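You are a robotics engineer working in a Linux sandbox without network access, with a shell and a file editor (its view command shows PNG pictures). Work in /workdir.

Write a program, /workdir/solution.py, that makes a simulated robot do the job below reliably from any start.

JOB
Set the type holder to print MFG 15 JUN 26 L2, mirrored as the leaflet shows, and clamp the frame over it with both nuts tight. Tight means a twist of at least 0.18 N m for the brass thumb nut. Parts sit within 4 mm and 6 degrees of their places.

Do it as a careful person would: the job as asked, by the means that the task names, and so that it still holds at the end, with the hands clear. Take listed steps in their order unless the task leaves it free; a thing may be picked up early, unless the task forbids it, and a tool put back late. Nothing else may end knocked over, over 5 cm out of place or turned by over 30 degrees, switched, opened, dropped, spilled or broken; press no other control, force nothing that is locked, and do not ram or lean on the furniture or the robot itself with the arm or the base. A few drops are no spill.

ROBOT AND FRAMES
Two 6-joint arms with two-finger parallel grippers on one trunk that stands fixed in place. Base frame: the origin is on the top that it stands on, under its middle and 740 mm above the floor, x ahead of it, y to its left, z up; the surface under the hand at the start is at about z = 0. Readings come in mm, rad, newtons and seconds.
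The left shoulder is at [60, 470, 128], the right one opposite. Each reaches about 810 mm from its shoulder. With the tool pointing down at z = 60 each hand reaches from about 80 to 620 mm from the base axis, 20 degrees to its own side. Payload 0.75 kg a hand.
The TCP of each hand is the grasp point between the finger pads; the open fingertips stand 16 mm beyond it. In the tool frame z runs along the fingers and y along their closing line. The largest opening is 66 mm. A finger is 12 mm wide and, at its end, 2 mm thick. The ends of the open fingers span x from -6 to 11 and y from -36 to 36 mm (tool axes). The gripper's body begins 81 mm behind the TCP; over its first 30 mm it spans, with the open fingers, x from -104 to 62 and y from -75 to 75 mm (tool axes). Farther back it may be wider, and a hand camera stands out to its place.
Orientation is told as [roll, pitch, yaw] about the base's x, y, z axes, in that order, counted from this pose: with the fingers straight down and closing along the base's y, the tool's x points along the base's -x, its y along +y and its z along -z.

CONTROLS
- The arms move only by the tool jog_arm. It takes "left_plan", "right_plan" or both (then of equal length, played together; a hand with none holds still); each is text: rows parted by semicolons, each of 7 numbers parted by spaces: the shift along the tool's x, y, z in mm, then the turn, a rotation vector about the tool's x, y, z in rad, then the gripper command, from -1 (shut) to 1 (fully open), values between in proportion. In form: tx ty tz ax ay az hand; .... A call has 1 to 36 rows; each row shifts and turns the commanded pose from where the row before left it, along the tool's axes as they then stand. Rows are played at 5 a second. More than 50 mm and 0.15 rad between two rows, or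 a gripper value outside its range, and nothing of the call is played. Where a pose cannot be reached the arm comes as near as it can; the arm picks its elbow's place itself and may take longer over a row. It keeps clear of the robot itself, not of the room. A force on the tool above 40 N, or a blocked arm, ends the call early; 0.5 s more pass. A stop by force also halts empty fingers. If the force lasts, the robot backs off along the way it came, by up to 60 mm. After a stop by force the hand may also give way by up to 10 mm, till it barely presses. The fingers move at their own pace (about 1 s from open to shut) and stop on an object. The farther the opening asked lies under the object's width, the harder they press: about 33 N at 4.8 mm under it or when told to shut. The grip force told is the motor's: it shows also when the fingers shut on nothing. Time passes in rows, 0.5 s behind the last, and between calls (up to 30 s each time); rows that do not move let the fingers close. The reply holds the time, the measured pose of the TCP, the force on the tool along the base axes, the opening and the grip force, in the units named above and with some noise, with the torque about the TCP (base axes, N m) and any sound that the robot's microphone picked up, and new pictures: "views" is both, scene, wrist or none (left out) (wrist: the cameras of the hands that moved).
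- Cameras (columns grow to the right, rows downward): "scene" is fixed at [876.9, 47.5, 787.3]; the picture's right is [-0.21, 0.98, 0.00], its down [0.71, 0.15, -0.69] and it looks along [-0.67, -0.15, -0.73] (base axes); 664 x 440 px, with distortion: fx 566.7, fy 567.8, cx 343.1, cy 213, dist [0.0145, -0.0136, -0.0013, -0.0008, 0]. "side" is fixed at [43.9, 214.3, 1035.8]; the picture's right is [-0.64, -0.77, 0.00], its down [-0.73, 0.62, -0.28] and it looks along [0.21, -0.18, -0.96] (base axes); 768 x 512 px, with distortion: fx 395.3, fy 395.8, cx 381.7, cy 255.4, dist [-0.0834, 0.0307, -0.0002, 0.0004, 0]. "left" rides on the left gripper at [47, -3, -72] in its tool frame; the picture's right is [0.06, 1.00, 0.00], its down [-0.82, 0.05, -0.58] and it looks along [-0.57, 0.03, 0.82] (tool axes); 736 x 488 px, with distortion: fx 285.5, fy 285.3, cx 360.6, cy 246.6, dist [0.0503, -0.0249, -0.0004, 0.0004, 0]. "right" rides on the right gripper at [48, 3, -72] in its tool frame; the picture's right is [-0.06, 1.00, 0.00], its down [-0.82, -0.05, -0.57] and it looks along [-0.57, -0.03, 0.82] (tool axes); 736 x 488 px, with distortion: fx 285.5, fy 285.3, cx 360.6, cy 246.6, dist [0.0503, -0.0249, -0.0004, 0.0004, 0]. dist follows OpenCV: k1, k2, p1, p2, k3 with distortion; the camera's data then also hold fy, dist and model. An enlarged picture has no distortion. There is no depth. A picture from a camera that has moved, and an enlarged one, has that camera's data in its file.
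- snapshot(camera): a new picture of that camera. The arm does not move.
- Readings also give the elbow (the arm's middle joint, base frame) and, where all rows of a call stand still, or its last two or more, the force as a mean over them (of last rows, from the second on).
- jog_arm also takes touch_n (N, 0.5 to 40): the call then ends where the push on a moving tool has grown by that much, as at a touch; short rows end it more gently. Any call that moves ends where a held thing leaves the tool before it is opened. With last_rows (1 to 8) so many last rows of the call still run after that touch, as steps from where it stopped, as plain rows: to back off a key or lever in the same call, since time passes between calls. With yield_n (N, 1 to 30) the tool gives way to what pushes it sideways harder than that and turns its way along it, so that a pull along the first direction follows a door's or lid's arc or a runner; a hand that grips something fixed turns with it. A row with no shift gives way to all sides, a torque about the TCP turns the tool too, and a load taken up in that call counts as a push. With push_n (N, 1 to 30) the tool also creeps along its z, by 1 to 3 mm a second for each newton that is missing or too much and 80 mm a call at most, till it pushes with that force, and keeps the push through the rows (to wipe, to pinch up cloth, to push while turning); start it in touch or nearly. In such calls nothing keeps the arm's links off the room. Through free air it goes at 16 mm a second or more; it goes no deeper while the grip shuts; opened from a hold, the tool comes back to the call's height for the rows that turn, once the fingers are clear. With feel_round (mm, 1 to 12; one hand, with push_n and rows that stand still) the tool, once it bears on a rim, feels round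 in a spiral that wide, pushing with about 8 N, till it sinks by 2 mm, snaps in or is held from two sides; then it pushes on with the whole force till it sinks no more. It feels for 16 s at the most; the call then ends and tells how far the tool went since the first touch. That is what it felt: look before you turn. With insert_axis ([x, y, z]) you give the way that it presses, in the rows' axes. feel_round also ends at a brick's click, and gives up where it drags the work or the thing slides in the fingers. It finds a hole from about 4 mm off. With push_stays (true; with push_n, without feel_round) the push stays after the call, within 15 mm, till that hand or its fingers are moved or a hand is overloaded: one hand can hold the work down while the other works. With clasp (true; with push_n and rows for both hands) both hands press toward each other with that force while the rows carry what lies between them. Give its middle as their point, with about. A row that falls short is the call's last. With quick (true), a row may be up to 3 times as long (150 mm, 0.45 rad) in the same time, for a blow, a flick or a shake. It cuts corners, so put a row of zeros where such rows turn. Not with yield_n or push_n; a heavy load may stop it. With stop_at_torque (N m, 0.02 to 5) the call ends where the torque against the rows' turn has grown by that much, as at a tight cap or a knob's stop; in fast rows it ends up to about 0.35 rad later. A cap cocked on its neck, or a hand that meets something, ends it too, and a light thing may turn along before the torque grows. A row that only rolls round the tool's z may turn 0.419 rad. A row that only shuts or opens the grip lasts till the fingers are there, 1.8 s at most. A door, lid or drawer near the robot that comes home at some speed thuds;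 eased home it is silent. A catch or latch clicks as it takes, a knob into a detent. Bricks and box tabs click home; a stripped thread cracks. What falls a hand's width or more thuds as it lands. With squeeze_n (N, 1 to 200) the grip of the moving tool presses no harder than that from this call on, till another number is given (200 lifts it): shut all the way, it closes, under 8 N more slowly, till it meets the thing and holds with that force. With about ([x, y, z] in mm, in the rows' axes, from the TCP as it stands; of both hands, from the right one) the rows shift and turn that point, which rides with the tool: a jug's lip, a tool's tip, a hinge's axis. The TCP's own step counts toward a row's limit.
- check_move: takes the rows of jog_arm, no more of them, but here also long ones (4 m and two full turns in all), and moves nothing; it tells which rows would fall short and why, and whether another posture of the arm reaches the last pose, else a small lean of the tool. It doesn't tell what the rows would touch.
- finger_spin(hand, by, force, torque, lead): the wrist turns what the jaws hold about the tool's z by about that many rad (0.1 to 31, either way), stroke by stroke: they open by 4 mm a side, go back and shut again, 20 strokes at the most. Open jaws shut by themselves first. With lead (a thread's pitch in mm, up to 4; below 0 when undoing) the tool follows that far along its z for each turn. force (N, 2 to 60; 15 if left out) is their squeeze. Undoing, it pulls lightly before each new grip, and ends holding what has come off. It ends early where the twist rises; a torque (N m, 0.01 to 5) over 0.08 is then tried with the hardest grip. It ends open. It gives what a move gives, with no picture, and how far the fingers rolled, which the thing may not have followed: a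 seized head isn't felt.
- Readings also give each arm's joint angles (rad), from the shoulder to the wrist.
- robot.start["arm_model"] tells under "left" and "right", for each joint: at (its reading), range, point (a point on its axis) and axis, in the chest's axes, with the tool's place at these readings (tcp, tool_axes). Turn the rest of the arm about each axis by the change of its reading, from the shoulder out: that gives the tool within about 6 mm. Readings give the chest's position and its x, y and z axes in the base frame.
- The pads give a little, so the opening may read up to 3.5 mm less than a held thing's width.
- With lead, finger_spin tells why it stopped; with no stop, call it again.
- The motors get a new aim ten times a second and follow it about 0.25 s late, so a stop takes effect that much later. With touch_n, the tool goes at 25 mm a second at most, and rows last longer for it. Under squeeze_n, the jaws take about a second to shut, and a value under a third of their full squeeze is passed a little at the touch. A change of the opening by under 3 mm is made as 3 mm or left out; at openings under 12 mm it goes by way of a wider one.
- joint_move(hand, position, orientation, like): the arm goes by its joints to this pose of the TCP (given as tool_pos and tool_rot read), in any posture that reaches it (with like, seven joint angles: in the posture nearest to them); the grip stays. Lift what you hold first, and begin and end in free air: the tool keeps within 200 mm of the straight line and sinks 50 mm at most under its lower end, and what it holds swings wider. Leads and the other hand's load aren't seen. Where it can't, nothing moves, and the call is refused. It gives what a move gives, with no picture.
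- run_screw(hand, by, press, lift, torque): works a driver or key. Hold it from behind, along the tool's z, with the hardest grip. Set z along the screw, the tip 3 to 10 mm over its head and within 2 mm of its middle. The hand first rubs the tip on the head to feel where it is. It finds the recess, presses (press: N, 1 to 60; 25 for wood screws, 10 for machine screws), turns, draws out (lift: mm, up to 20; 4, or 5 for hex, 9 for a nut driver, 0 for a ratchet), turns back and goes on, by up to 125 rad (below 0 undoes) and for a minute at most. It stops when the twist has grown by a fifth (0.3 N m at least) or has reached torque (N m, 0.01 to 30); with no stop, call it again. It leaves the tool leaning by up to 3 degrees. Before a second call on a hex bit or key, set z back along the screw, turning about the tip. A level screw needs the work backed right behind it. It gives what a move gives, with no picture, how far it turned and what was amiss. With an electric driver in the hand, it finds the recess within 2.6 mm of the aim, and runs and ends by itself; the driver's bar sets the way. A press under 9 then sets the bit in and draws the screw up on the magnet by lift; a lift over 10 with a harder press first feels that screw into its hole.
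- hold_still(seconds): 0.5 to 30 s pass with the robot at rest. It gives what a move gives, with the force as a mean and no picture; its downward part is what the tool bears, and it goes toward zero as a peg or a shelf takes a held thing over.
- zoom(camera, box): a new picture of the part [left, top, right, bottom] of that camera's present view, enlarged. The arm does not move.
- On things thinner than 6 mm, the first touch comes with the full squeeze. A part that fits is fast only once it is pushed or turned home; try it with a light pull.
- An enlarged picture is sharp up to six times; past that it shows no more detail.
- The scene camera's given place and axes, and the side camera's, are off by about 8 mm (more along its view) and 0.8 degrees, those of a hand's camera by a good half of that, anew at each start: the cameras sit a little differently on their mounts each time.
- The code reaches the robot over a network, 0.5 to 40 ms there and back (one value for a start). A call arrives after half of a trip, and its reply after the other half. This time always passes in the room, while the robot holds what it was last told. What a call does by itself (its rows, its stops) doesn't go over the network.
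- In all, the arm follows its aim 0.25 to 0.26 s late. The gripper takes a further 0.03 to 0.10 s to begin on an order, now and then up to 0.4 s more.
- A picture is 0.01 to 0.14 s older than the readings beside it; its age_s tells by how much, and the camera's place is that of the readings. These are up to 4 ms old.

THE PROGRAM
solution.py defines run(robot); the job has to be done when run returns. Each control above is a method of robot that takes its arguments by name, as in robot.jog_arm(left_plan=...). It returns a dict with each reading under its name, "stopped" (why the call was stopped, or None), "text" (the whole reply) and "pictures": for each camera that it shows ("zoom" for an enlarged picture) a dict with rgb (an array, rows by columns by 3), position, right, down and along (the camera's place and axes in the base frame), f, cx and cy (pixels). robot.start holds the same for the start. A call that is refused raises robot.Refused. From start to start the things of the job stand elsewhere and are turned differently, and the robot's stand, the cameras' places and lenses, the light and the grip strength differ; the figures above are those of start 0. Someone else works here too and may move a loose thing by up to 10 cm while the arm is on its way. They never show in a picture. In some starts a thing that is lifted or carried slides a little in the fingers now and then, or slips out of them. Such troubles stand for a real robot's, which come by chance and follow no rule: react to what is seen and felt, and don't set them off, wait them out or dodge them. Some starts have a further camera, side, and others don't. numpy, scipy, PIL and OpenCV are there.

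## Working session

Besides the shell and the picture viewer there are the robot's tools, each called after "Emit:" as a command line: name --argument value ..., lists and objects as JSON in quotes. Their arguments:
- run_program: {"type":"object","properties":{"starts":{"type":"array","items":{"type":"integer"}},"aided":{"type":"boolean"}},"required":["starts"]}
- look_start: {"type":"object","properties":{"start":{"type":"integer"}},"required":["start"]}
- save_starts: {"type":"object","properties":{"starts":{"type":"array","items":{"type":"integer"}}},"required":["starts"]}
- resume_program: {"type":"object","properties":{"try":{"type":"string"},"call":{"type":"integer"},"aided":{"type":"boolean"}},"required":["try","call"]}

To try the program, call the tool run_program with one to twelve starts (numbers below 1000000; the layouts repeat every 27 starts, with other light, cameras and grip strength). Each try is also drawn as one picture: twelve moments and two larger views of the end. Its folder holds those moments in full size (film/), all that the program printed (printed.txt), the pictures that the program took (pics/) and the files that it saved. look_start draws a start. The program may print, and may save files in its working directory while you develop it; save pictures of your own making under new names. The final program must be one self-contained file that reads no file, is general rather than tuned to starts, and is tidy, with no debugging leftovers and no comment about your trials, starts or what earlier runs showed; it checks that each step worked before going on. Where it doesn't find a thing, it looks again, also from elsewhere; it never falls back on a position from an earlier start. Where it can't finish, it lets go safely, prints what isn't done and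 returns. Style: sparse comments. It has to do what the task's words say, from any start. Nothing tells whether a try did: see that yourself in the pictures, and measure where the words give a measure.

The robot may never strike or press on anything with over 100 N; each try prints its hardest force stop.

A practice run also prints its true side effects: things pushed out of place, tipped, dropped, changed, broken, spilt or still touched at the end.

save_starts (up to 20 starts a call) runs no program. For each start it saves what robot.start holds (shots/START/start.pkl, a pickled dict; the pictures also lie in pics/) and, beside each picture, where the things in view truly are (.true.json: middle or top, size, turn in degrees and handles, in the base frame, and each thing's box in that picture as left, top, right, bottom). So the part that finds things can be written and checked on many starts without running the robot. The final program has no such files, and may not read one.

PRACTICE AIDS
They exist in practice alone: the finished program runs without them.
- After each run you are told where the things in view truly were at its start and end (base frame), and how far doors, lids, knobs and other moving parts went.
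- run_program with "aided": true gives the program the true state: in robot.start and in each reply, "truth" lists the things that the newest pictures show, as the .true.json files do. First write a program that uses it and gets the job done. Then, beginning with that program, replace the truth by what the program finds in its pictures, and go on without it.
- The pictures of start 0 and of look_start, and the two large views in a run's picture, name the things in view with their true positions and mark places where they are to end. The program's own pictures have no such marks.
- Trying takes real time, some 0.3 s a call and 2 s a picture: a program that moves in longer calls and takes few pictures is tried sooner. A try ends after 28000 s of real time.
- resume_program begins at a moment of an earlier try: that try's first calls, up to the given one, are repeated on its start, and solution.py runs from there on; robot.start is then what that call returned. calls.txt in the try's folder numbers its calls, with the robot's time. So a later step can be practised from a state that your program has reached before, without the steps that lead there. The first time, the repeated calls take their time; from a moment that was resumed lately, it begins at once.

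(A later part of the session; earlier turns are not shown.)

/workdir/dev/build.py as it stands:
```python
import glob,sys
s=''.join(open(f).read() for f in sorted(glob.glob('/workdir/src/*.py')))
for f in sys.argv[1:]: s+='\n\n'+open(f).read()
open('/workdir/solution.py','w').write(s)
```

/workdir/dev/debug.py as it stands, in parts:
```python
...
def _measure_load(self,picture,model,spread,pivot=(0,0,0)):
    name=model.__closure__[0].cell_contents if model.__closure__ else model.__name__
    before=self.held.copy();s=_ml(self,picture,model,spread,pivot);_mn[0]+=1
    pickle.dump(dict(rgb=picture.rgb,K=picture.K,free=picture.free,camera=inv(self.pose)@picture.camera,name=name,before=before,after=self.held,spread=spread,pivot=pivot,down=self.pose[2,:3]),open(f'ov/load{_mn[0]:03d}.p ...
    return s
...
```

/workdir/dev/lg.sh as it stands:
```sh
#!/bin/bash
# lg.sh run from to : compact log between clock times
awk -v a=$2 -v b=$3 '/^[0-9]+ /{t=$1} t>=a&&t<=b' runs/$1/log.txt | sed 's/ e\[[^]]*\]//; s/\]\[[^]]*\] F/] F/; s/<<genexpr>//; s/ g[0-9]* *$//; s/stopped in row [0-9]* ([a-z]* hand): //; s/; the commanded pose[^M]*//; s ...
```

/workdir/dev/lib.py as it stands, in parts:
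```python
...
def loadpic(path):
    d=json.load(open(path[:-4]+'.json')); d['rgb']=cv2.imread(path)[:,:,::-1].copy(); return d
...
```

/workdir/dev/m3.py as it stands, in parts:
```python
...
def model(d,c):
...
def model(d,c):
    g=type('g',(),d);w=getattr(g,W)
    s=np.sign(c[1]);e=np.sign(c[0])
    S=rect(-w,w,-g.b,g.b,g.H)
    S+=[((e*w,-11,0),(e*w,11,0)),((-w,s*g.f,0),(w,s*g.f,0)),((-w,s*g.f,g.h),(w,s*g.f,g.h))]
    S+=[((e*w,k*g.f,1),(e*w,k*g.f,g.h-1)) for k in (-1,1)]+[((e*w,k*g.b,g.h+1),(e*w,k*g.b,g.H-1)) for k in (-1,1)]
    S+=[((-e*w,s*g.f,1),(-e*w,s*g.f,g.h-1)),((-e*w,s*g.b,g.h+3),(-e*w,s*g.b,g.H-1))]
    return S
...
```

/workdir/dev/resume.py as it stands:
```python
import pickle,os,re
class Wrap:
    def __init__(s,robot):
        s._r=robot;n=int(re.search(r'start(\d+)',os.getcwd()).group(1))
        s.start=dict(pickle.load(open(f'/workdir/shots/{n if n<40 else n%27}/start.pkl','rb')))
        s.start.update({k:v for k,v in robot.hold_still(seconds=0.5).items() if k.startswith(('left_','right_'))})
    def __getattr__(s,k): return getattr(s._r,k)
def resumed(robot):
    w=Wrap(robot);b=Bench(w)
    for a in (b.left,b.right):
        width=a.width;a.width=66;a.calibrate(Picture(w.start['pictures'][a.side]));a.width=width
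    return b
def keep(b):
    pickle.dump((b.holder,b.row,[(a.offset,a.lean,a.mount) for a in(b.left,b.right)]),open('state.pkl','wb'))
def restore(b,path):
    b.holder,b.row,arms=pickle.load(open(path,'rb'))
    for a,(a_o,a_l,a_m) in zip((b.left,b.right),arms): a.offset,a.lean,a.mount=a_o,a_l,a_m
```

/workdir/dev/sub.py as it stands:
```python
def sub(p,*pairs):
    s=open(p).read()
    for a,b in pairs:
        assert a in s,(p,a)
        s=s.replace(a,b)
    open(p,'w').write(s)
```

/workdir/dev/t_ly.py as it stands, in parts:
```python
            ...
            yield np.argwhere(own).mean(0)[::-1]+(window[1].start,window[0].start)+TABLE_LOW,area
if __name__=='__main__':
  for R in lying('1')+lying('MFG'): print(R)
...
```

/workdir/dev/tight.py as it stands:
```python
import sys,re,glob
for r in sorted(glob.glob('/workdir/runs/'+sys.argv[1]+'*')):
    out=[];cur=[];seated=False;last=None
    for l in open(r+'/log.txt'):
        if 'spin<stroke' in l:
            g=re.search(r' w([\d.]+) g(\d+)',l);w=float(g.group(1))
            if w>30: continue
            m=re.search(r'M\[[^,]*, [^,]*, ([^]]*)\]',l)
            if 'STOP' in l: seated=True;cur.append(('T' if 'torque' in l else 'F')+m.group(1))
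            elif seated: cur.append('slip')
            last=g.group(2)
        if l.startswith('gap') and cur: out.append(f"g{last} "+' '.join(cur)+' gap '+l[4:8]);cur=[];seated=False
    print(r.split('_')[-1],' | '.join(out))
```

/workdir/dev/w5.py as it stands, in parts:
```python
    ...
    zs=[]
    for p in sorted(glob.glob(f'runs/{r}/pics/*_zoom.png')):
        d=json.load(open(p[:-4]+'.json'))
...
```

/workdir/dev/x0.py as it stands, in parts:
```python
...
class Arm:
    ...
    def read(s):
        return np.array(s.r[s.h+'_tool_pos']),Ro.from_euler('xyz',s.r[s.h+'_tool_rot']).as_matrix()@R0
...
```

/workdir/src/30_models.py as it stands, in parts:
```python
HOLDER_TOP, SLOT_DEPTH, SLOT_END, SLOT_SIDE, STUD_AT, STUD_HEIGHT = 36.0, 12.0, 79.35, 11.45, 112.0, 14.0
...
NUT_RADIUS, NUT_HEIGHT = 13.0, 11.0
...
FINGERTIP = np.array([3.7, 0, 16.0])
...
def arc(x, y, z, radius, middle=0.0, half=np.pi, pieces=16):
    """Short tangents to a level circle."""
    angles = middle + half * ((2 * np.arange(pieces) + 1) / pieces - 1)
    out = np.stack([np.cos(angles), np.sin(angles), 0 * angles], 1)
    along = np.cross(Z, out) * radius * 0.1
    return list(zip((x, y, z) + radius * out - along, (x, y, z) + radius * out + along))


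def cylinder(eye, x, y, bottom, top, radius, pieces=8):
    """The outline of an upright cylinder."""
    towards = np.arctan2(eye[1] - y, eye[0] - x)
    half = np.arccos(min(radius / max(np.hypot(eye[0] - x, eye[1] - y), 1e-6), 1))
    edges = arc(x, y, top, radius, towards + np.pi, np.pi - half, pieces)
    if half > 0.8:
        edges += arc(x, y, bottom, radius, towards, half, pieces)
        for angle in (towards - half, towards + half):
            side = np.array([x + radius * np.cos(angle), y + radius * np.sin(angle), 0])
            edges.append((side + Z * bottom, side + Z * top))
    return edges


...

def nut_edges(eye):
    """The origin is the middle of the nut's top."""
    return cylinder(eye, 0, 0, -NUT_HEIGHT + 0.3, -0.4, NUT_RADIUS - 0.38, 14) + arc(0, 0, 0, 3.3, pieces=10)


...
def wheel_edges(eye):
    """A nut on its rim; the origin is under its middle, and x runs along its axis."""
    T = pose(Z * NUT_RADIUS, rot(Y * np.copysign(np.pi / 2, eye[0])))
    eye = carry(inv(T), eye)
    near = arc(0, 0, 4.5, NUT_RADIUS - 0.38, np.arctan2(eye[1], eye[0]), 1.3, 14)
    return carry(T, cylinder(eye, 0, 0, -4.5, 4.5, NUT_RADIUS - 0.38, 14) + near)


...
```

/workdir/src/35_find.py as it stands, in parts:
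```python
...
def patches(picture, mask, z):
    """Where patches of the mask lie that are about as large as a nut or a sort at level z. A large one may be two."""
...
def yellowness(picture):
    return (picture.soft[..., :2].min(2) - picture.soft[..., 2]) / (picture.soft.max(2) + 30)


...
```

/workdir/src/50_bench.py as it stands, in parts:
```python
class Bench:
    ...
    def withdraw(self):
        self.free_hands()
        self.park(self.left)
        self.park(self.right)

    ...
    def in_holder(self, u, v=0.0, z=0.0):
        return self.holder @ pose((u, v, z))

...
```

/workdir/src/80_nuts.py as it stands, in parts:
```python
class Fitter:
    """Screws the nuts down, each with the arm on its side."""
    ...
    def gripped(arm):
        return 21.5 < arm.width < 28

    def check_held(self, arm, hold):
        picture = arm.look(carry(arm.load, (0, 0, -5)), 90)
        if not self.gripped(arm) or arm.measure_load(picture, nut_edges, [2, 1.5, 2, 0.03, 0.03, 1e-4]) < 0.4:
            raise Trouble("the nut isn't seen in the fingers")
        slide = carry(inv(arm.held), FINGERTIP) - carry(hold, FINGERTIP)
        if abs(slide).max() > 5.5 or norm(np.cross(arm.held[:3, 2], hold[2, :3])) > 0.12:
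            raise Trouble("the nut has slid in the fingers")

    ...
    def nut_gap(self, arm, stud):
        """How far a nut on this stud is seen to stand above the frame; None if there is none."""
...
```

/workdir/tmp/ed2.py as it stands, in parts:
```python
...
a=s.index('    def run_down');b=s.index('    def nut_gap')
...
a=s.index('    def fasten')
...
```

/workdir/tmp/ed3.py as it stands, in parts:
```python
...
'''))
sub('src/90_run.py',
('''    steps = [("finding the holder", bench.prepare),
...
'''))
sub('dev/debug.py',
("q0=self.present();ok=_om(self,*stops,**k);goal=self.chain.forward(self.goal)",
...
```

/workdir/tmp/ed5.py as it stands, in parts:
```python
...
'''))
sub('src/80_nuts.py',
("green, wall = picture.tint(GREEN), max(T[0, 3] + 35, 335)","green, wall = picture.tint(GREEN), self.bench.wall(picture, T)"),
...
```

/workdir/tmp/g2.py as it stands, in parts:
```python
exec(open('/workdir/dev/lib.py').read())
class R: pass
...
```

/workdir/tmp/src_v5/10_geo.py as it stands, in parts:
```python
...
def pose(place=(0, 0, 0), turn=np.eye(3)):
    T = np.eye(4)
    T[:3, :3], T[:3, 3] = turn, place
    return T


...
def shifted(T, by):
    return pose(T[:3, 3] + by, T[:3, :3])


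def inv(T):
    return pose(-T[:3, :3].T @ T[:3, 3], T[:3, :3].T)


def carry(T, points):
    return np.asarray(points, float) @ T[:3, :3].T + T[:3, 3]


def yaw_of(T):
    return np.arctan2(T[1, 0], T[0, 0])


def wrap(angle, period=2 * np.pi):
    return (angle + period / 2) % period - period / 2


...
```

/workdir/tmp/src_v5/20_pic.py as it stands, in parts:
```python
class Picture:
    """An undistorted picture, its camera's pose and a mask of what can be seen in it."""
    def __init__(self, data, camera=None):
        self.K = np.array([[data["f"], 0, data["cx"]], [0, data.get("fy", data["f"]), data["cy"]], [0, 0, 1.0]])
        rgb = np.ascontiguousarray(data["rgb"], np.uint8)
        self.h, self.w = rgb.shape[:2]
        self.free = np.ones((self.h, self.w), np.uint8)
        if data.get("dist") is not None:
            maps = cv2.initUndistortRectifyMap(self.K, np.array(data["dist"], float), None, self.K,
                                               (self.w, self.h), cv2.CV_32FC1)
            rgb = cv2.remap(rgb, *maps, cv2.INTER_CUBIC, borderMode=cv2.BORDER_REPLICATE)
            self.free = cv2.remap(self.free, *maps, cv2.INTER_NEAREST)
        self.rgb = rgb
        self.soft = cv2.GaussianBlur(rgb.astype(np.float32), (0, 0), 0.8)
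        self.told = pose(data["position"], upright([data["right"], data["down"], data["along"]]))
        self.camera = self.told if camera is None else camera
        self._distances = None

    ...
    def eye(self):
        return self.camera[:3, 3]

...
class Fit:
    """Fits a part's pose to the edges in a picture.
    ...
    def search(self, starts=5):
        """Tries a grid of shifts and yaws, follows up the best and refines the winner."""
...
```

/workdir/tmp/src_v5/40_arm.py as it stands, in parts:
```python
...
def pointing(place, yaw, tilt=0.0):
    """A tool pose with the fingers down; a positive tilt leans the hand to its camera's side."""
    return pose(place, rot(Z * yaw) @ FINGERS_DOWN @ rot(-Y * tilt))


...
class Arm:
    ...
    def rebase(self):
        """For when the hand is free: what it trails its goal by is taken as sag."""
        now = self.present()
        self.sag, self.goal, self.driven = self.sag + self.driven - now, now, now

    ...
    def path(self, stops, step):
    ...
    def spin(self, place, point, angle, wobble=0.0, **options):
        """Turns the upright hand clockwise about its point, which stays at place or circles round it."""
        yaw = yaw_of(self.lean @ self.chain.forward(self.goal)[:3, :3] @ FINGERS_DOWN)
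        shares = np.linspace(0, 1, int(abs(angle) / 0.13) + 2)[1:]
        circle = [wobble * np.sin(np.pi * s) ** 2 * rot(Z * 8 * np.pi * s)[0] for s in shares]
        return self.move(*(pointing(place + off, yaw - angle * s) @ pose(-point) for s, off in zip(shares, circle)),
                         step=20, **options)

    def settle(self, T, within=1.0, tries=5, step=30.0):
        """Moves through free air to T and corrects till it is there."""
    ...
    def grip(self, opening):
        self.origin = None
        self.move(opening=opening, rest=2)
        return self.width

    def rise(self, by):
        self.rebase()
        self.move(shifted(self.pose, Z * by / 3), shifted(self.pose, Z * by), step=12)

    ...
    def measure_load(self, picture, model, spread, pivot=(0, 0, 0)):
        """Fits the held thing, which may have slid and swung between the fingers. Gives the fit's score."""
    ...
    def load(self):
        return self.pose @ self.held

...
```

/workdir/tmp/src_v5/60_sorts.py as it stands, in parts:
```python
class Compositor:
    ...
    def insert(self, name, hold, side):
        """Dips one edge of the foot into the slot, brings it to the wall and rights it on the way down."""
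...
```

```bash
cd /workdir; dev/lg.sh 056_start108 608 920 140 | grep -E "find_nuts|pick|!!!" | grep -v "take<" | head -70
```

```text
!!! the right hand: the held thing left the tool
 fit364 find_nuts<survey s0.37 n15 d[-8.8 -1.9 -0.8][-0. 0. -0.] H:[373.6 54.2 -25.8] [-0. 0. 90.3]
 fit365 find_nuts<survey s0.47 n14 d[2.6 0.9 1.3][0. -0. 0.] H:[369.2 48.9 -23.7] [0. -0. 90.3]
 fit366 find_nuts<survey s0.33 n13 d[0.6 -4.9 3.2][-0. -0. -0.] H:[324.5 258.7 -21.8] [-0. -0. 90.3]
 fit367 find_nuts<survey s0.88 n21 d[-0.8 -1.1 -0.4][-0. -0. 0.] H:[255.8 -125.9 -25.4] [-0. -0. 90.3]
 fit368 find_nuts<survey s0.79 n38 d[-1. -1. 1.4][0. 0. -0.] H:[255.5 -125.6 -23.6] [0. 0. 90.3]
642 r travel<pick at[158.9 -297.8 91.9] miss[0.1 2.7 3.4] F[-1.1 1.9 3.3] w43.6
 fit369 find_nuts<pick s0.70 n49 d[-0.9 -1.4 -0.7][0. 0.1 0. ] H:[258.4 -126.1 -25.7] [-0. 0. 90.3]
643 r settle<pick at[159.4 -302.7 41.7] miss[0.8 0.3 -0.1] F[-1.1 0.7 3.6] w43.6
 fit370 pick<relay s0.00 n0 d[0. 0. 0.][0. 0. 0.] H:[258.4 -126.1 -25.7] [0. 0. 90.3]
!!! the nut wasn't seen clearly
 fit374 find_nuts<survey s0.40 n16 d[-4.7 1.2 -5.2][-0. 0. 0.] H:[371.5 58.4 -30.2] [-0. -0. 90.3]
 fit375 find_nuts<survey s0.75 n30 d[-0.9 -0.7 -0.2][-0. 0. 0.] H:[319.7 -78.7 -25.2] [-0. -0. 90.3]
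 fit376 find_nuts<survey s0.70 n57 d[-1.1 -0.9 -1. ][-0. -0. -0.] H:[319.9 -78.2 -26. ] [0. -0. 90.3]
676 r travel<pick at[210.8 -361.8 91.5] miss[0. 1.4 3. ] F[-0.2 2.1 3.7] w43.6
 fit377 find_nuts<pick s0.86 n60 d[-1.1 -1.7 -0.6][0. -0. 0.] H:[318. -77.9 -25.6] [0. 0. 90.3]
678 r settle<pick at[212.8 -361.2 42.2] miss[1.2 0.4 0.3] F[2.1 -0.6 4.7] w43.6
 fit378 pick<relay s0.69 n72 d[0.2 -1.3 -0.2][0. 0. -0.] H:[319.3 -77.7 -25.8] [-0. 0. 90.3]
 fit379 upside_down<pick s0.06 n5 d[0.6 1.7 3.4][0. -0. -0.] H:[317.7 -77.1 -22.4] [0. 0. 90.3]
708 l travel<pick at[174.9 -2.1 82.3] miss[4.9 1.6 -6.2] F[-0.8 -0.4 3.9] w43.9
 fit380 find_nuts<pick s0.41 n29 d[-0.7 -3.2 -6.5][-0.1 -0. -0. ] H:[-46.5 -120.3 -31.5] [-0.1 -0.1 90.3]
!!! the nut isn't where it was
 fit384 find_nuts<survey s0.37 n15 d[-7.9 -1.9 -0.7][-0. 0. 0.] H:[374.5 54.5 -25.7] [-0. 0. 90.3]
 fit385 find_nuts<survey s0.35 n14 d[-3.9 1.4 -3.9][0. 0. -0.] H:[370.4 53. -28.9] [-0. 0. 90.3]
 fit386 find_nuts<survey s0.39 n7 d[1.8 -0.4 1.7][-0. -0. -0.] H:[344.4 64.6 -23.3] [0. -0. 90.3]
 fit387 find_nuts<survey s0.35 n14 d[0.3 1.7 -0.3][0. 0. -0.] H:[322.4 259.6 -25.3] [0. 0. 90.3]
 fit388 find_nuts<survey s1.00 n12 d[-8.8 0.2 0.3][0. 0. 0.] H:[-49.6 -127. -24.7] [-0. 0. 90.3]
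 fit389 find_nuts<survey s0.35 n14 d[-1.1 -1.7 -1.8][0. -0. 0.] H:[331.6 258. -26.8] [0. -0. 90.3]
 fit390 find_nuts<survey s0.88 n35 d[-0.5 0.2 -1.2][-0. 0. 0.] H:[-40.4 -127.6 -26.2] [-0. -0. 90.3]
 fit391 find_nuts<survey s0.80 n72 d[-0.1 -0.2 -0.9][-0. -0. -0.] H:[-40.4 -127.2 -25.9] [0. -0. 90.3]
736 l travel<pick at[164.7 -9. 80.2] miss[2.7 0.7 -8.3] F[-0.5 -2.6 2.6] w43.9
 fit392 find_nuts<pick s0.49 n34 d[-0.1 -2.4 -5.8][-0.1 -0. 0. ] H:[-46.7 -119. -30.8] [-0. -0.1 90.3]
!!! the nut isn't where it was
 fit396 find_nuts<survey s0.12 n5 d[7. 4.1 -2.6][0. -0. -0.] H:[368.4 71.2 -27.6] [0. -0. 90.3]
 fit397 find_nuts<survey s0.93 n37 d[-1.1 0.4 -0.8][-0. -0. -0.] H:[-48.5 -128. -25.8] [-0. -0. 90.3]
 fit398 find_nuts<survey s0.67 n64 d[-1.1 -2. 1.9][0.1 0. 0. ] H:[-46.5 -127.6 -23.1] [0.1 0.1 90.3]
761 l travel<pick at[168.3 1.7 81.2] miss[4.2 2.2 -7.3] F[0.2 -0.5 2.8] w43.9
 fit399 find_nuts<pick s0.79 n55 d[-1.4 -0.5 0.6][0. -0. 0.] H:[-48.1 -120.1 -24.4] [0. 0. 90.3]
763 l settle<pick at[173.3 -1.8 45.3] miss[1.3 -0.8 2.2] F[-0.6 -2.1 3.3] w43.9
764 l settle<pick at[173.4 -0.9 42.6] miss[1.4 0.1 -0.5] F[1. -1.2 3.9] w43.9
 fit400 pick<fetch s0.58 n60 d[-0.3 0.9 -0. ][-0. -0. -0.] H:[-49. -120.4 -24.4] [0. -0. 90.3]
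 fit401 upside_down<pick s0.11 n9 d[1.4 -1.2 2.9][0. 0. 0.] H:[-47.8 -119. -21.5] [-0. 0. 90.3]
!!! the left hand: the held thing left the tool
 fit405 find_nuts<survey s0.41 n17 d[-3.2 -1.8 1.7][-0. 0. -0.] H:[372.9 52.4 -23.3] [-0. 0. 90.3]
 fit406 find_nuts<survey s0.48 n12 d[3.2 1.9 1.1][0. -0. -0.] H:[369. 47.5 -23.9] [0. 0. 90.3]
 fit407 find_nuts<survey s0.85 n34 d[-0.7 0.2 -0.8][-0. 0. -0.] H:[-61.7 -111.4 -25.8] [-0. -0. 90.3]
 fit408 find_nuts<survey s0.61 n58 d[-0.8 2.1 -3. ][-0.1 -0. 0. ] H:[-64. -111.1 -28. ] [-0. -0.1 90.3]
796 l travel<pick at[177.6 11.3 88.2] miss[-2.4 -0.6 -0.3] F[0.5 0.7 2.8] w44.2
 fit409 find_nuts<pick s0.61 n43 d[-0.6 -1. -2.2][0. 0. 0.] H:[-62.4 -103.9 -27.2] [-0. 0. 90.3]
798 l settle<pick at[189.4 11.6 41.6] miss[1.8 -1. 1.3] F[-0.7 -2. 2.4] w44.2
 fit410 pick<fetch s0.58 n60 d[-0.4 1.2 1.8][0. -0. -0.] H:[-63.6 -104.4 -25.4] [0. 0. 90.3]
 fit411 upside_down<pick s0.62 n50 d[-0.2 0.4 0.8][-0. -0. 0.] H:[-64. -104.5 -24.6] [-0. -0. 90.3]
!!! the nut lay upside down
 fit419 find_nuts<survey s0.51 n21 d[2.3 2.7 -3.5][0. 0. 0.] H:[368.1 56.4 -28.5] [0. 0. 90.3]
 fit420 find_nuts<survey s1.00 n42 d[-0.7 0.6 -0.9][-0. 0. -0.] H:[-265.3 33.9 -25.9] [-0. -0. 90.3]
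 fit421 find_nuts<survey s0.73 n74 d[-1.4 -2.4 2.2][0.2 -0.1 0. ] H:[-262.1 33.2 -22.8] [0.2 0.1 90.3]
896 l travel<pick at[323.6 211.4 88.9] miss[-1. -2.9 0.4] F[1.2 -1.5 3.1] w43.6
 fit422 find_nuts<pick s0.44 n31 d[-0.9 -2.4 -3.4][-0. -0. 0.] H:[-264.3 34.7 -28.4] [-0. -0. 90.3]
!!! the nut isn't where it was
 fit426 find_nuts<survey s0.45 n19 d[-1.4 -2.3 3.8][-0. 0. 0.] H:[373.1 51.8 -21.2] [-0. 0. 90.3]
 fit427 find_nuts<survey s0.38 n15 d[1.8 7.6 -6.8][0. -0. 0.] H:[227.7 88. -31.8] [0. 0. 90.3]
 fit428 find_nuts<survey s0.60 n21 d[1.9 3.7 -2.6][0. -0. 0.] H:[205.6 90.3 -27.6] [0. -0. 90.3]
 fit429 find_nuts<survey s0.30 n12 d[-2.9 0.5 -3.2][0. 0. 0.] H:[263.5 81. -28.2] [-0. 0. 90.3]
 fit430 find_nuts<survey s0.83 n35 d[-0.4 0.3 -0.9][-0. 0. -0.] H:[-264.4 34.1 -25.9] [-0. -0. 90.3]
 fit431 find_nuts<survey s0.83 n81 d[-1.2 -1.8 1.7][0.1 0.1 -0. ] H:[-262.2 33.4 -23.3] [0.1 0.2 90.3]
 fit432 find_nuts<survey s0.08 n7 d[-3.2 -1. -1.2][-0. 0. 0.] H:[230.7 84.3 -26.2] [-0. 0. 90.3]
 fit433 find_nuts<survey s0.19 n15 d[1.3 1. -0.6][0. 0. 0.] H:[204.8 89.8 -25.6] [0. 0. 90.3]
 fit434 find_nuts<survey s0.15 n13 d[3.1 0.8 2.5][0. -0. -0.] H:[254.6 89.4 -22.5] [0. -0. 90.3]
917 l travel<pick at[322.8 209.4 88.7] miss[-1.9 -4. 0.2] F[1.4 -1.4 4.1] w43.6
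 fit435 find_nuts<pick s0.46 n32 d[-0.6 -2.1 -4.1][-0.1 -0. -0. ] H:[-264.4 35.9 -29.1] [-0. -0.1 90.3]
```

```bash
cd /workdir; P=runs/056_start108/ov; python3 - <<'EOF'
import cv2,numpy as np
ims=[]
for n in (380,392,399,422,435,431,400,410):
    im=cv2.imread(f'/workdir/runs/056_start108/ov/{n}.jpg')
    m=(im[...,0]>200)&(im[...,2]>200)&(im[...,1]<90)
    ys,xs=np.nonzero(m);cx,cy=int(xs.mean()),int(ys.mean());r=int(max(np.ptp(xs),np.ptp(ys))*0.75)
    c=cv2.getRectSubPix(im,(2*r,2*r),(cx,cy));c=cv2.resize(c,(300,300),interpolation=cv2.INTER_CUBIC);cv2.putText(c,str(n),(3,14),0,0.5,(0,255,255),1);ims.append(c)
cv2.imwrite('/workdir/tmp/a.png',np.vstack([np.hstack(ims[:4]),np.hstack(ims[4:])]))
EOF
```

```text
(no output)
```

View /workdir/tmp/a.png

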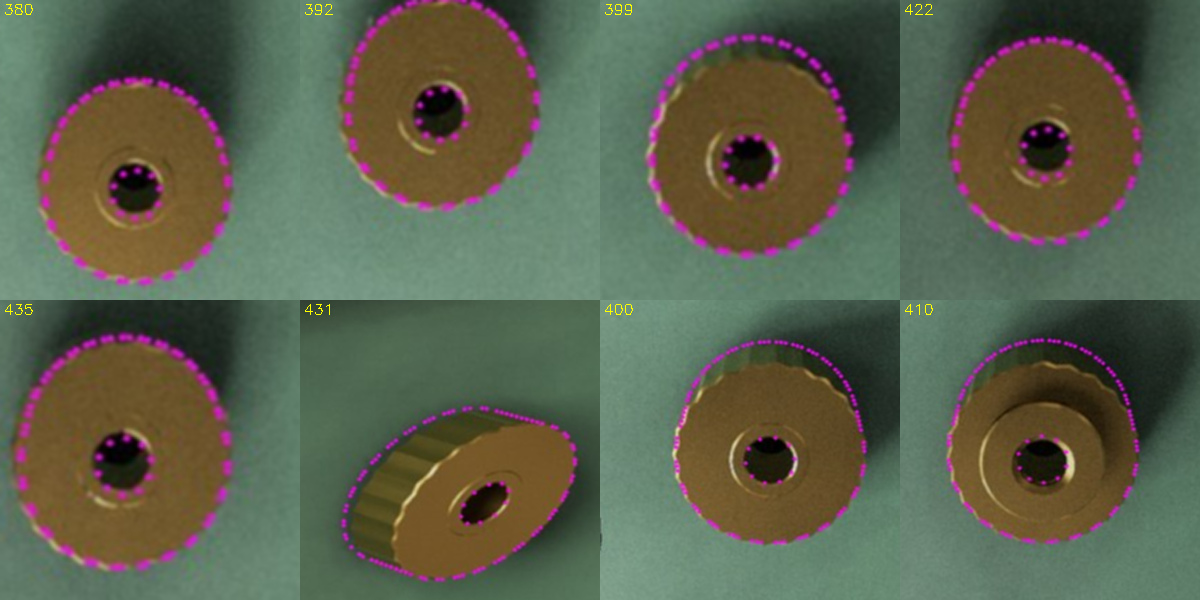

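```bash
cd /workdir; nproc; cat > tmp/g3.py <<'EOF'
exec(open('/workdir/dev/lib.py').read())
from multiprocessing import Pool
cv2.setNumThreads(1)
def new(eye):
    e=nut_edges(eye);d=np.hypot(eye[0],eye[1]);half=np.arccos(min(12.62/max(d,1e-6),1))
    if half>0.8: e=e+arc(0,0,-0.4,12.62,np.arctan2(eye[1],eye[0]),half,12)
    elif half>0: e=e+arc(0,0,-0.4,12.62,np.arctan2(eye[1],eye[0]),half,5)
    return e
def one(f):
    j=json.load(open(f[:-4]+'.json'))
    if not 100<j['position'][2]<180 or j['position'][1]>100: return
    p=Picture(loadpic(f));y=yellowness(p)>0.2
    sp=list(patches(p,y,7.7));out=[]
    if len(sp)!=1: return
    ref=Fit(p,new,pose((*sp[0][:2],11)),[3,3,5,0.04,0.04,1e-4]).search(4)
    if abs(ref.pose[2,3]-11)>12 or ref.score<0.45 or ref.count<30: return
    rng=np.random.default_rng(1)
    for m in (nut_edges,new):
        r=[]
        for d in ((1,2,-2),(-2,-1,2)):
            ft=Fit(p,m,shifted(ref.pose,d),[3,3,4,0.01,0.01,1e-4]).search(2);r.append((ft.score,*(ft.pose-ref.pose)[:3,3]))
        out.append(r)
    return f,j['position'][2],np.array(out)
if __name__=='__main__':
    F=[f for d in sorted(glob.glob('/workdir/runs/04[46]_*')+glob.glob('/workdir/runs/056_*')) for f in sorted(glob.glob(d+'/pics/*_zoom.png')) if int(f.split('/')[-1][:3])>255]
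    with Pool(4) as P: R=[r for r in P.map(one,F,8) if r]
    pickle.dump(R,open('/workdir/tmp/g3.pkl','wb'))
    for lo,hi in ((100,135),(135,180)):
        A=np.array([r[2] for r in R if lo<r[1]<=hi]);print(lo,hi,len(A))
        for k in (0,1):
            a=A[:,k].reshape(-1,4);print(' score pct',np.percentile(a[:,0],[0,2,10,50,90]),'dz',np.percentile(a[:,3],[0,2,10,50,90,98,100]),'dxy',np.percentile(np.hypot(a[:,1],a[:,2]),[50,90,98,100]))
EOF
time python3 tmp/g3.py
```

```text
2
100 135 135
 score pct [0.51 0.59 0.63 0.7  0.76] dz [-1.65 -0.44 -0.19  0.    0.3   0.76  1.74] dxy [0.06 0.18 0.52 1.12]
 score pct [0.53 0.58 0.62 0.69 0.74] dz [-2.12 -0.37 -0.15  0.02  0.25  0.85  1.24] dxy [0.05 0.15 0.55 0.87]
135 180 83
 score pct [0.47 0.61 0.7  0.81 0.88] dz [-5.   -4.47 -0.97 -0.23  0.4   1.08  1.92] dxy [0.14 0.41 1.37 1.94]
 score pct [0.64 0.67 0.73 0.8  0.87] dz [-2.9  -1.63 -0.55 -0.03  0.47  0.99  2.78] dxy [0.07 0.25 0.53 0.95]
real	0m40.232s
user	1m14.750s
sys	0m3.790s
```

```bash
cd /workdir; cat > tmp/e1.py <<'EOF'
import sys,re
sys.path.insert(0,'dev')
from sub import sub
sub('src/30_models.py',
('''def cylinder(eye, x, y, bottom, top, radius, pieces=8):
    """The outline of an upright cylinder."""''','''def cylinder(eye, x, y, bottom, top, radius, pieces=8, rim=False):
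    """The outline of an upright cylinder, and if asked the whole rim of its top."""'''),
('''    edges = arc(x, y, top, radius, towards + np.pi, np.pi - half, pieces)
''','''    edges = arc(x, y, top, radius, towards + np.pi, *((np.pi, 2 * pieces) if rim else (np.pi - half, pieces)))
'''),
('''-0.4, NUT_RADIUS - 0.38, 14) + arc(0, 0, 0, 3.3, pieces=10)''','''-0.4, NUT_RADIUS - 0.38, 14, True) + arc(0, 0, 0, 3.3, pieces=10)'''),
('''    eye = carry(inv(T), eye)
    near = arc(0, 0, 4.5, NUT_RADIUS - 0.38, np.arctan2(eye[1], eye[0]), 1.3, 14)
    return carry(T, cylinder(eye, 0, 0, -4.5, 4.5, NUT_RADIUS - 0.38, 14) + near)''',
'''    return carry(T, cylinder(carry(inv(T), eye), 0, 0, -4.5, 4.5, NUT_RADIUS - 0.38, 14, True))'''))
sub('src/90_run.py',('tries=8','tries=12'))
sub('dev/debug.py',('tries=8','tries=12'))
EOF
python3 tmp/e1.py; cat > tmp/g4.py <<'EOF'
exec(open('/workdir/dev/lib.py').read())
def old(eye): return cylinder(eye, 0, 0, -NUT_HEIGHT + 0.3, -0.4, NUT_RADIUS - 0.38, 14) + arc(0, 0, 0, 3.3, pieces=10)
R=[]
for f in sorted(glob.glob('/workdir/runs/04[46]_*/ov/load*.pkl')+glob.glob('/workdir/runs/056_*/ov/load*.pkl')):
    d=pickle.load(open(f,'rb'))
    if d['name']!='nut_edges': continue
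    K=d['K'];p=Picture(dict(rgb=d['rgb'],f=K[0,0],fy=K[1,1],cx=K[0,2],cy=K[1,2],position=[0,0,0],right=X,down=Y,along=Z),d['camera']);p.free=d['free']
    r=[]
    for m in (old,nut_edges):
        ft=Fit(p,m,d['before'],d['spread'],d['pivot']).search(3);r.append((ft.score,*(ft.pose-d['before'])[:3,3],*np.degrees(ft.change[3:5])))
    R.append(r)
R=np.array(R);print(len(R))
for k in (0,1): print(np.percentile(R[:,k,0],[0,2,10,50,90]),'mean',R[:,k,1:].mean(0),'sd',R[:,k,1:].std(0),'max',abs(R[:,k,1:]).max(0))
EOF
python3 tmp/g4.py; python3 dev/tight.py 056 | cut -c1-150
```

```text
157
[0.6  0.62 0.66 0.73 0.8 ] mean [-0.3   0.02 -0.08  0.06 -0.02] sd [0.93 0.19 0.71 0.51 0.48] max [3.43 0.67 3.94 1.79 1.71]
[0.46 0.59 0.64 0.71 0.76] mean [-0.17  0.03 -0.02  0.05 -0.08] sd [0.99 0.2  0.72 1.01 1.14] max [3.19 0.73 2.62 2.98 3.28]
start108 g30 T-0.2 T-0.17 gap 1.84
start109 g20 T-0.21 slip slip slip slip slip slip T-0.16 gap 3.07 | g20 T-0.3 slip slip slip slip slip T-0.28 gap 1.13
start111 g33 T-0.31 slip T-0.19 gap 3.27 | g33 T-0.36 T-0.15 gap 2.64
start114 g33 T-0.3 slip T-0.14 gap 1.69 | g34 T-0.28 slip T-0.16 gap 1.71
start118 g28 T-0.31 slip T-0.18 gap 2.80 | g28 T-0.32 slip slip slip T-0.1 gap 3.97
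start119 g21 T-0.26 slip slip slip slip slip T-0.16 gap 2.49 | g22 T-0.23 slip slip slip slip slip T-0.19 gap 2.27
start120 g33 T-0.2 T-0.22 gap 1.43 | g33 T-0.17 T-0.12 gap 2.14
start121 g30 T-0.23 T0.03 gap 1.45 | g30 T-0.25 T-0.23 gap 2.26
start123 g26 T-0.22 slip slip slip slip T-0.14 gap 1.85 | g26 T-0.24 slip slip slip T-0.13 gap 4.76
start125 g33 T-0.24 slip slip slip T-0.19 gap 2.42 | g33 T-0.37 T-0.01 gap 1.95
start126 g33 T-0.39 T-0.12 gap 3.06 | g33 T-0.22 slip slip T-0.28 gap 2.21
start127 g33 T-0.23 T-0.25 gap 1.27 | g33 T-0.26 T-0.17 gap 0.85
```

```bash
cd /workdir; cat > tmp/e1.py <<'EOF'
import sys,re
sys.path.insert(0,'dev')
from sub import sub
sub('src/30_models.py',
('''def nut_edges(eye):''','''def nut_edges(eye, rim=True):'''),
('''-0.4, NUT_RADIUS - 0.38, 14, True) + arc''','''-0.4, NUT_RADIUS - 0.38, 14, rim) + arc'''))
sub('src/80_nuts.py',
('''        if not self.gripped(arm) or arm.measure_load(picture, nut_edges, [2, 1.5, 2, 0.03, 0.03, 1e-4]) < 0.4:''',
'''        outline = partial(nut_edges, rim=False)
        if not self.gripped(arm) or arm.measure_load(picture, outline, [2, 1.5, 2, 0.03, 0.03, 1e-4]) < 0.4:'''))
sub('dev/debug.py',("name=model.__closure__[0].cell_contents if model.__closure__ else model.__name__","name='nut_edges' if isinstance(model,partial) else model.__closure__[0].cell_contents if model.__closure__ else model.__name__"))
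EOF
python3 tmp/e1.py; tail -8 runs/056_start109/calls.txt; grep -E "spin<stroke" runs/056_start109/log.txt | sed -n 15,34p | cut -c1-210
cat > dev/t1.py <<'EOF'
import glob
def run(robot):
    n=int(re.search(r'start(\d+)',os.getcwd()).group(1))
    b=resumed(robot);restore(b,sorted(glob.glob(f'/workdir/runs/056_start{n}/state8.pkl'))[0]);f=Fitter(b)
    for arm,u in ((b.right,STUD_AT),(b.left,-STUD_AT)):
        stud=b.in_holder(u,0,STUD_HEIGHT);print('gap',f.nut_gap(arm,stud))
        arm.grip(f.OPEN)
        for height in (30,12,-4): arm.settle(pointing(stud[:3,3]+Z*height,0)@pose(-FINGERTIP),2,3,step=10)
        place=stud[:3,3]-4*Z
        for op in (38,0,0):
            arm.grip(38);arm.rebase();arm.spin(place,FINGERTIP,-0.3);arm.spin(place,FINGERTIP,0.05);arm.grip(op);y0=yaw_of(arm.pose);out=[]
            for k in range(10):
                arm.spin(place,FINGERTIP,0.06,rest=4)
                out.append(f"{np.degrees(wrap(y0-yaw_of(arm.pose))):.0f}:{arm.reply[arm.side+'_moment'][2]:.2f}")
            print(arm.side,op,arm.reply[arm.side+'_finger_force'],arm.width,*out)
        arm.grip(38);arm.rise(70)
    b.withdraw()
EOF
python3 dev/build.py dev/resume.py dev/t1.py dev/debug.py
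```

```text
542 994.9 s jog_arm
543 997.3 s jog_arm
544 1002.4 s jog_arm
545 1002.5 s snapshot
546 1002.7 s snapshot
547 1002.8 s zoom
548 1006.3 s jog_arm
549 1007.3 s jog_arm
616 r spin<stroke at[ 236.3 -158.8   62.1] miss[ 3.6 -0.2  0.1][ 0.2 -0.  -1.2] F[ 4.1  7.7 -1. ] w38.2 g0 
627 r spin<stroke at[ 238.6 -155.4   61.6] miss[0. 0. 0.][-0. -0. -0.] F[0.8 1.6 1.4] w24.3 g20 STOP stopped in row 21 (right hand): the torque grew by the amount asked; the commanded pose is now the measured o
629 r spin<stroke at[ 237.4 -155.    60.5] miss[-0.9 -0.1 -1.5][-0.1  0.2  0.2] F[ 4.6  8.3 -0.9] w38.2 g0 
633 r spin<stroke at[ 238.  -156.    60.9] miss[-1.5  0.  -1.1][-0.1  0.2  1.1] F[2.6 6.9 0.1] w24.6 g20 
636 r spin<stroke at[ 239.1 -155.3   63.2] miss[ 0.4 -0.1  1.2][-0.1  0.1 -0.7] F[ 2.7  2.8 -3.1] w37.6 g0 
639 r spin<stroke at[ 239.8 -156.    63.5] miss[0.1 0.5 1.5][0.1 0.1 0.2] F[3.6 6.9 0.1] w24.8 g20 
642 r spin<stroke at[ 239.5 -156.4   60.7] miss[ 0.4 -0.8 -1.3][-0.4 -0.2 -0.5] F[-0.5 -0.1  1.8] w37.8 g0 
646 r spin<stroke at[ 240.1 -156.6   60.3] miss[ 0.2  0.4 -1.7][-0.1 -0.2  0.2] F[ 5.2  8.4 -1.3] w24.5 g20 
648 r spin<stroke at[ 239.7 -157.    63.2] miss[ 0.3 -1.   1.2][-0.2  0.1 -0.4] F[-0.9 -2.3 -4.2] w38.6 g0 
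651 r spin<stroke at[ 239.3 -157.7   63. ] miss[-0.7 -0.1  1. ][-0.1  0.1  0.7] F[ 4.   8.5 -0.4] w24.3 g20 
654 r spin<stroke at[ 241.  -158.2   61.9] miss[ 1.3 -1.7 -0.1][-0.  -0.1 -0.3] F[-3.5 -7.9 -0.8] w38.2 g0 
658 r spin<stroke at[ 243.2 -158.4   62.3] miss[ 3.1 -0.3  0.3][ 0.1 -0.3  0.6] F[ 5.   7.5 -5.1] w24.6 g20 
660 r spin<stroke at[ 237.7 -155.7   62.1] miss[-2.2  1.3  0.1][ 0.1  0.  -0.5] F[-3.3 -5.9  1.3] w37.6 g0 
665 r spin<stroke at[ 245.  -160.3   61.1] miss[ 5.  -1.6 -0.9][-0.1 -0.5  0.5] F[ 5.8  7.1 -4.6] w24.2 g20 
667 r spin<stroke at[ 236.3 -155.4   62.9] miss[-3.7  2.2  0.9][ 0.2  0.1 -0. ] F[-3.7 -5.7  0.7] w38.1 g0 
671 r spin<stroke at[ 240.8 -157.8   62.1] miss[ 0. -0. -0.][-0. -0. -0.] F[-1.1  0.5  0.3] w24.6 g20 STOP stopped in row 3 (right hand): the torque grew by the amount asked; the commanded pose is now the measu
772 l spin<stroke at[235.9  68.9  62.6] miss[ 0.4 -0.3  0.6][-0.   0.2 -0.2] F[ 3.4 -3.8 -1.4] w38.2 g0 
787 l spin<stroke at[229.9  66.3  62.1] miss[-0.4 -0.4  0.1][ 0.5 -0.1  0.2] F[ 1.8 -7.6 -2.5] w24.8 g20 
796 l spin<stroke at[235.8  68.   63.2] miss[ 0.2 -1.2  1.2][-0.6  0.1 -0.1] F[ 5.7 -7.1 -0.6] w37.8 g0 
813 l spin<stroke at[230.9  66.3  62.8] miss[ 0.5 -0.5  0.8][-0.3 -0.2 -0.3] F[ 3.6 -9.7  0.3] w24.3 g20 
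```

Emit:
resume_program --try "056_start109" --call 549

```text
start 109: the program ran to its end; ended at 1163 s after 108 calls; force stops 0; side effects: none; picture: runs/057_start109/film.png
truly, at the start (base frame, mm): mfg type middle [209.0, 279.0, 19.0], turned -73.0 degrees; figure one type middle [119.0, 191.0, 19.0], turned -73.0 degrees; figure five type middle [190.0, 152.0, 19.0], turned -73.0 degrees; june type middle [138.0, 318.0, 19.0], turned -73.0 degrees; figure two type middle [85.0, 301.0, 19.0], turned -73.0 degrees; figure six type middle [243.0, 168.0, 19.0], turned -73.0 degrees; letter l type middle [155.0, 263.0, 19.0], turned -73.0 degrees; figure two type middle [226.0, 224.0, 19.0], turned -73.0 degrees; clamp frame middle [256.0, -345.0, 17.0], turned -90.0 degrees; brass thumb nut middle [144.0, -135.0, 6.0], turned 90.0 degrees; brass thumb nut middle [34.0, -262.0, 6.0], turned -89.0 degrees; leaflet middle [454.0, 57.0, 133.0], turned -85.0 degrees; exp type middle [136.0, 135.0, 19.0], turned -73.0 degrees; july type middle [172.0, 207.0, 19.0], turned -73.0 degrees; figure three type middle [192.0, 335.0, 19.0], turned -73.0 degrees; type case middle [164.0, 235.0, 6.0], turned -73.0 degrees
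truly, at the end (base frame, mm): mfg type middle [235.0, -111.0, 39.0], turned -90.0 degrees; figure one type middle [235.0, -86.0, 39.0], turned -90.0 degrees; figure five type middle [235.0, -72.0, 39.0], turned -90.0 degrees; june type middle [235.0, -47.0, 39.0], turned -90.0 degrees; figure two type middle [235.0, 20.0, 39.0], turned -91.0 degrees; figure six type middle [235.0, -8.0, 39.0], turned -90.0 degrees; letter l type middle [235.0, 6.0, 39.0], turned -90.0 degrees; figure two type middle [235.0, -22.0, 39.0], turned -90.0 degrees; clamp frame middle [235.0, -49.0, 39.0], turned -90.0 degrees; brass thumb nut middle [235.0, -162.0, 47.0], turned 82.0 degrees; brass thumb nut middle [235.0, 62.0, 47.0], turned -10.0 degrees; figure three type middle [192.0, 335.0, 19.0], turned -73.0 degrees; frame rest middle [256.0, -345.0, 7.0], turned -90.0 degrees; july type middle [172.0, 207.0, 19.0], turned -73.0 degrees; type case middle [164.0, 235.0, 6.0], turned -73.0 degrees; figure seven type middle [102.0, 246.0, 19.0], turned -73.0 degrees
gap 1.0276648711557925
right 38 0.0 37.8 4:0.10 7:0.04 10:0.17 14:0.09 17:0.17 21:0.14 24:0.17 27:0.07 31:0.18 34:0.13
right 0 19.8 24.2 3:0.12 7:0.03 10:0.05 13:0.17 16:0.27 20:0.37 23:0.33 27:0.34 31:0.21 34:0.25
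right 0 19.6 24.6 3:0.34 7:0.36 10:0.18 13:0.27 17:0.09 20:0.14 24:0.13 27:0.25 31:0.24 34:0.27
gap 1.0995074240852603
left 38 0.0 38.2 3:0.07 7:0.13 10:0.11 14:0.08 17:0.06 21:0.09 24:0.06 28:0.07 31:0.09 34:0.08
left 0 19.8 24.8 3:0.21 7:0.17 10:0.16 14:0.27 17:0.26 20:0.36 24:0.30 27:0.29 31:0.27 34:0.19
left 0 20.3 24.6 3:0.36 6:0.26 10:0.31 13:0.21 17:0.17 21:0.17 24:0.14 27:0.28 31:0.32 34:0.32
```

```bash
cd /workdir; tail -2 runs/056_start111/calls.txt; cat > dev/t1.py <<'EOF'
import glob
def run(robot):
    n=int(re.search(r'start(\d+)',os.getcwd()).group(1))
    b=resumed(robot);restore(b,sorted(glob.glob(f'/workdir/runs/056_start{n}/state8.pkl'))[0]);f=Fitter(b)
    def nut(arm,stud):
        t=robot.snapshot(camera=arm.side)['truth']
        if isinstance(t,dict): t=[x for v in t.values() for x in v]
        t=[x for x in t if 'nut' in str(x.get('name',x))]
        t=min(t,key=lambda x:abs(x['middle'][1]-stud[1,3]));return t
    for arm,u in ((b.right,STUD_AT),(b.left,-STUD_AT)):
        stud=b.in_holder(u,0,STUD_HEIGHT);print('gap',f.nut_gap(arm,stud))
        if u>0: print(nut(arm,stud))
        key=[k for k in nut(arm,stud) if 'turn' in k][0]
        arm.grip(f.OPEN)
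        for height in (30,12,-4): arm.settle(pointing(stud[:3,3]+Z*height,0)@pose(-FINGERTIP),2,3,step=10)
        place=stud[:3,3]-4*Z
        arm.grip(38);arm.rebase();arm.spin(place,FINGERTIP,0.6);arm.spin(place,FINGERTIP,-0.1);arm.grip(0)
        for da,N in ((-0.1,12),(0.07,22)):
            y0=yaw_of(arm.pose);out=[f'[{nut(arm,stud)[key]}]']
            for k in range(N):
                arm.spin(place,FINGERTIP,da,rest=3)
                m=np.mean([robot.hold_still(seconds=0.5)[arm.side+'_moment'][2] for _ in range(3)])
                out.append(f"{np.degrees(wrap(y0-yaw_of(arm.pose))):.0f}/{nut(arm,stud)[key]:.0f}:{m:.2f}")
            print(arm.side,arm.reply[arm.side+'_finger_force'],*out)
        arm.grip(38);arm.rise(70)
    b.withdraw()
EOF
python3 dev/build.py dev/resume.py dev/t1.py dev/debug.py; python3 -c "
import json,glob;print(json.load(open(glob.glob('/workdir/shots/1/*/*right.true.json')[0])))" | cut -c1-600
```

```text
503 948.6 s jog_arm
504 949.5 s jog_arm
{'time_s': 0.0, 'things': [{'name': 'mfg type', 'centre': [209.0, 279.0, 19.0], 'size': [36.0, 22.0, 30.0], 'yaw': -73.0, 'tilt': 0, 'foot_top_z': [4.0, 34.0]}, {'name': 'figure one type', 'centre': [119.0, 191.0, 19.0], 'size': [14.0, 22.0, 30.0], 'yaw': -73.0, 'tilt': 0, 'foot_top_z': [4.0, 34.0]}, {'name': 'figure five type', 'centre': [190.0, 152.0, 19.0], 'size': [14.0, 22.0, 30.0], 'yaw': -73.0, 'tilt': 0, 'foot_top_z': [4.0, 34.0]}, {'name': 'june type', 'centre': [138.0, 318.0, 19.0], 'size': [36.0, 22.0, 30.0], 'yaw': -73.0, 'tilt': 0, 'foot_top_z': [4.0, 34.0]}, {'name': 'figure two 
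```

Emit:
resume_program --try "056_start109" --call 549 --aided true

```text
start 109: the program crashed; ended at 1012 s after 6 calls; force stops 0; side effects: none; picture: runs/058_start109/film.png
truly, at the start (base frame, mm): mfg type middle [209.0, 279.0, 19.0], turned -73.0 degrees; figure one type middle [119.0, 191.0, 19.0], turned -73.0 degrees; figure five type middle [190.0, 152.0, 19.0], turned -73.0 degrees; june type middle [138.0, 318.0, 19.0], turned -73.0 degrees; figure two type middle [85.0, 301.0, 19.0], turned -73.0 degrees; figure six type middle [243.0, 168.0, 19.0], turned -73.0 degrees; letter l type middle [155.0, 263.0, 19.0], turned -73.0 degrees; figure two type middle [226.0, 224.0, 19.0], turned -73.0 degrees; clamp frame middle [256.0, -345.0, 17.0], turned -90.0 degrees; brass thumb nut middle [144.0, -135.0, 6.0], turned 90.0 degrees; brass thumb nut middle [34.0, -262.0, 6.0], turned -89.0 degrees; leaflet middle [454.0, 57.0, 133.0], turned -85.0 degrees; exp type middle [136.0, 135.0, 19.0], turned -73.0 degrees; july type middle [172.0, 207.0, 19.0], turned -73.0 degrees; figure three type middle [192.0, 335.0, 19.0], turned -73.0 degrees; type case middle [164.0, 235.0, 6.0], turned -73.0 degrees
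truly, at the end (base frame, mm): mfg type middle [235.0, -111.0, 39.0], turned -90.0 degrees; figure one type middle [235.0, -86.0, 39.0], turned -90.0 degrees; figure five type middle [235.0, -72.0, 39.0], turned -90.0 degrees; june type middle [235.0, -47.0, 39.0], turned -90.0 degrees; figure two type middle [235.0, 20.0, 39.0], turned -91.0 degrees; figure six type middle [235.0, -8.0, 39.0], turned -90.0 degrees; letter l type middle [235.0, 6.0, 39.0], turned -90.0 degrees; figure two type middle [235.0, -22.0, 39.0], turned -90.0 degrees; clamp frame middle [235.0, -49.0, 39.0], turned -90.0 degrees; brass thumb nut middle [235.0, -162.0, 47.0], turned 84.0 degrees; brass thumb nut middle [235.0, 62.0, 47.0], turned -8.0 degrees; frame rest middle [256.0, -345.0, 7.0], turned -90.0 degrees; figure three type middle [192.0, 335.0, 19.0], turned -73.0 degrees; july type middle [172.0, 207.0, 19.0], turned -73.0 degrees; type case middle [164.0, 235.0, 6.0], turned -73.0 degrees; figure seven type middle [102.0, 246.0, 19.0], turned -73.0 degrees
gap 1.4449357581800086
Traceback (most recent call last):
  File "solution.py", line 2038, in run
    if u>0: print(nut(arm,stud))
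                  ~~~^^^^^^^^^^
  File "solution.py", line 2035, in nut
    t=min(t,key=lambda x:abs(x['middle'][1]-stud[1,3]));return t
  File "solution.py", line 2035, in <lambda>
    t=min(t,key=lambda x:abs(x['middle'][1]-stud[1,3]));return t
                             ~^^^^^^^^^^
KeyError: 'middle'
```

```bash
cd /workdir; sed -i "s/x\['middle'\]/x['centre']/; s/key=\[k for k in nut(arm,stud) if 'turn' in k\]\[0\]/key='yaw'/" dev/t1.py; python3 dev/build.py dev/resume.py dev/t1.py dev/debug.py
```

```text
(no output)
```

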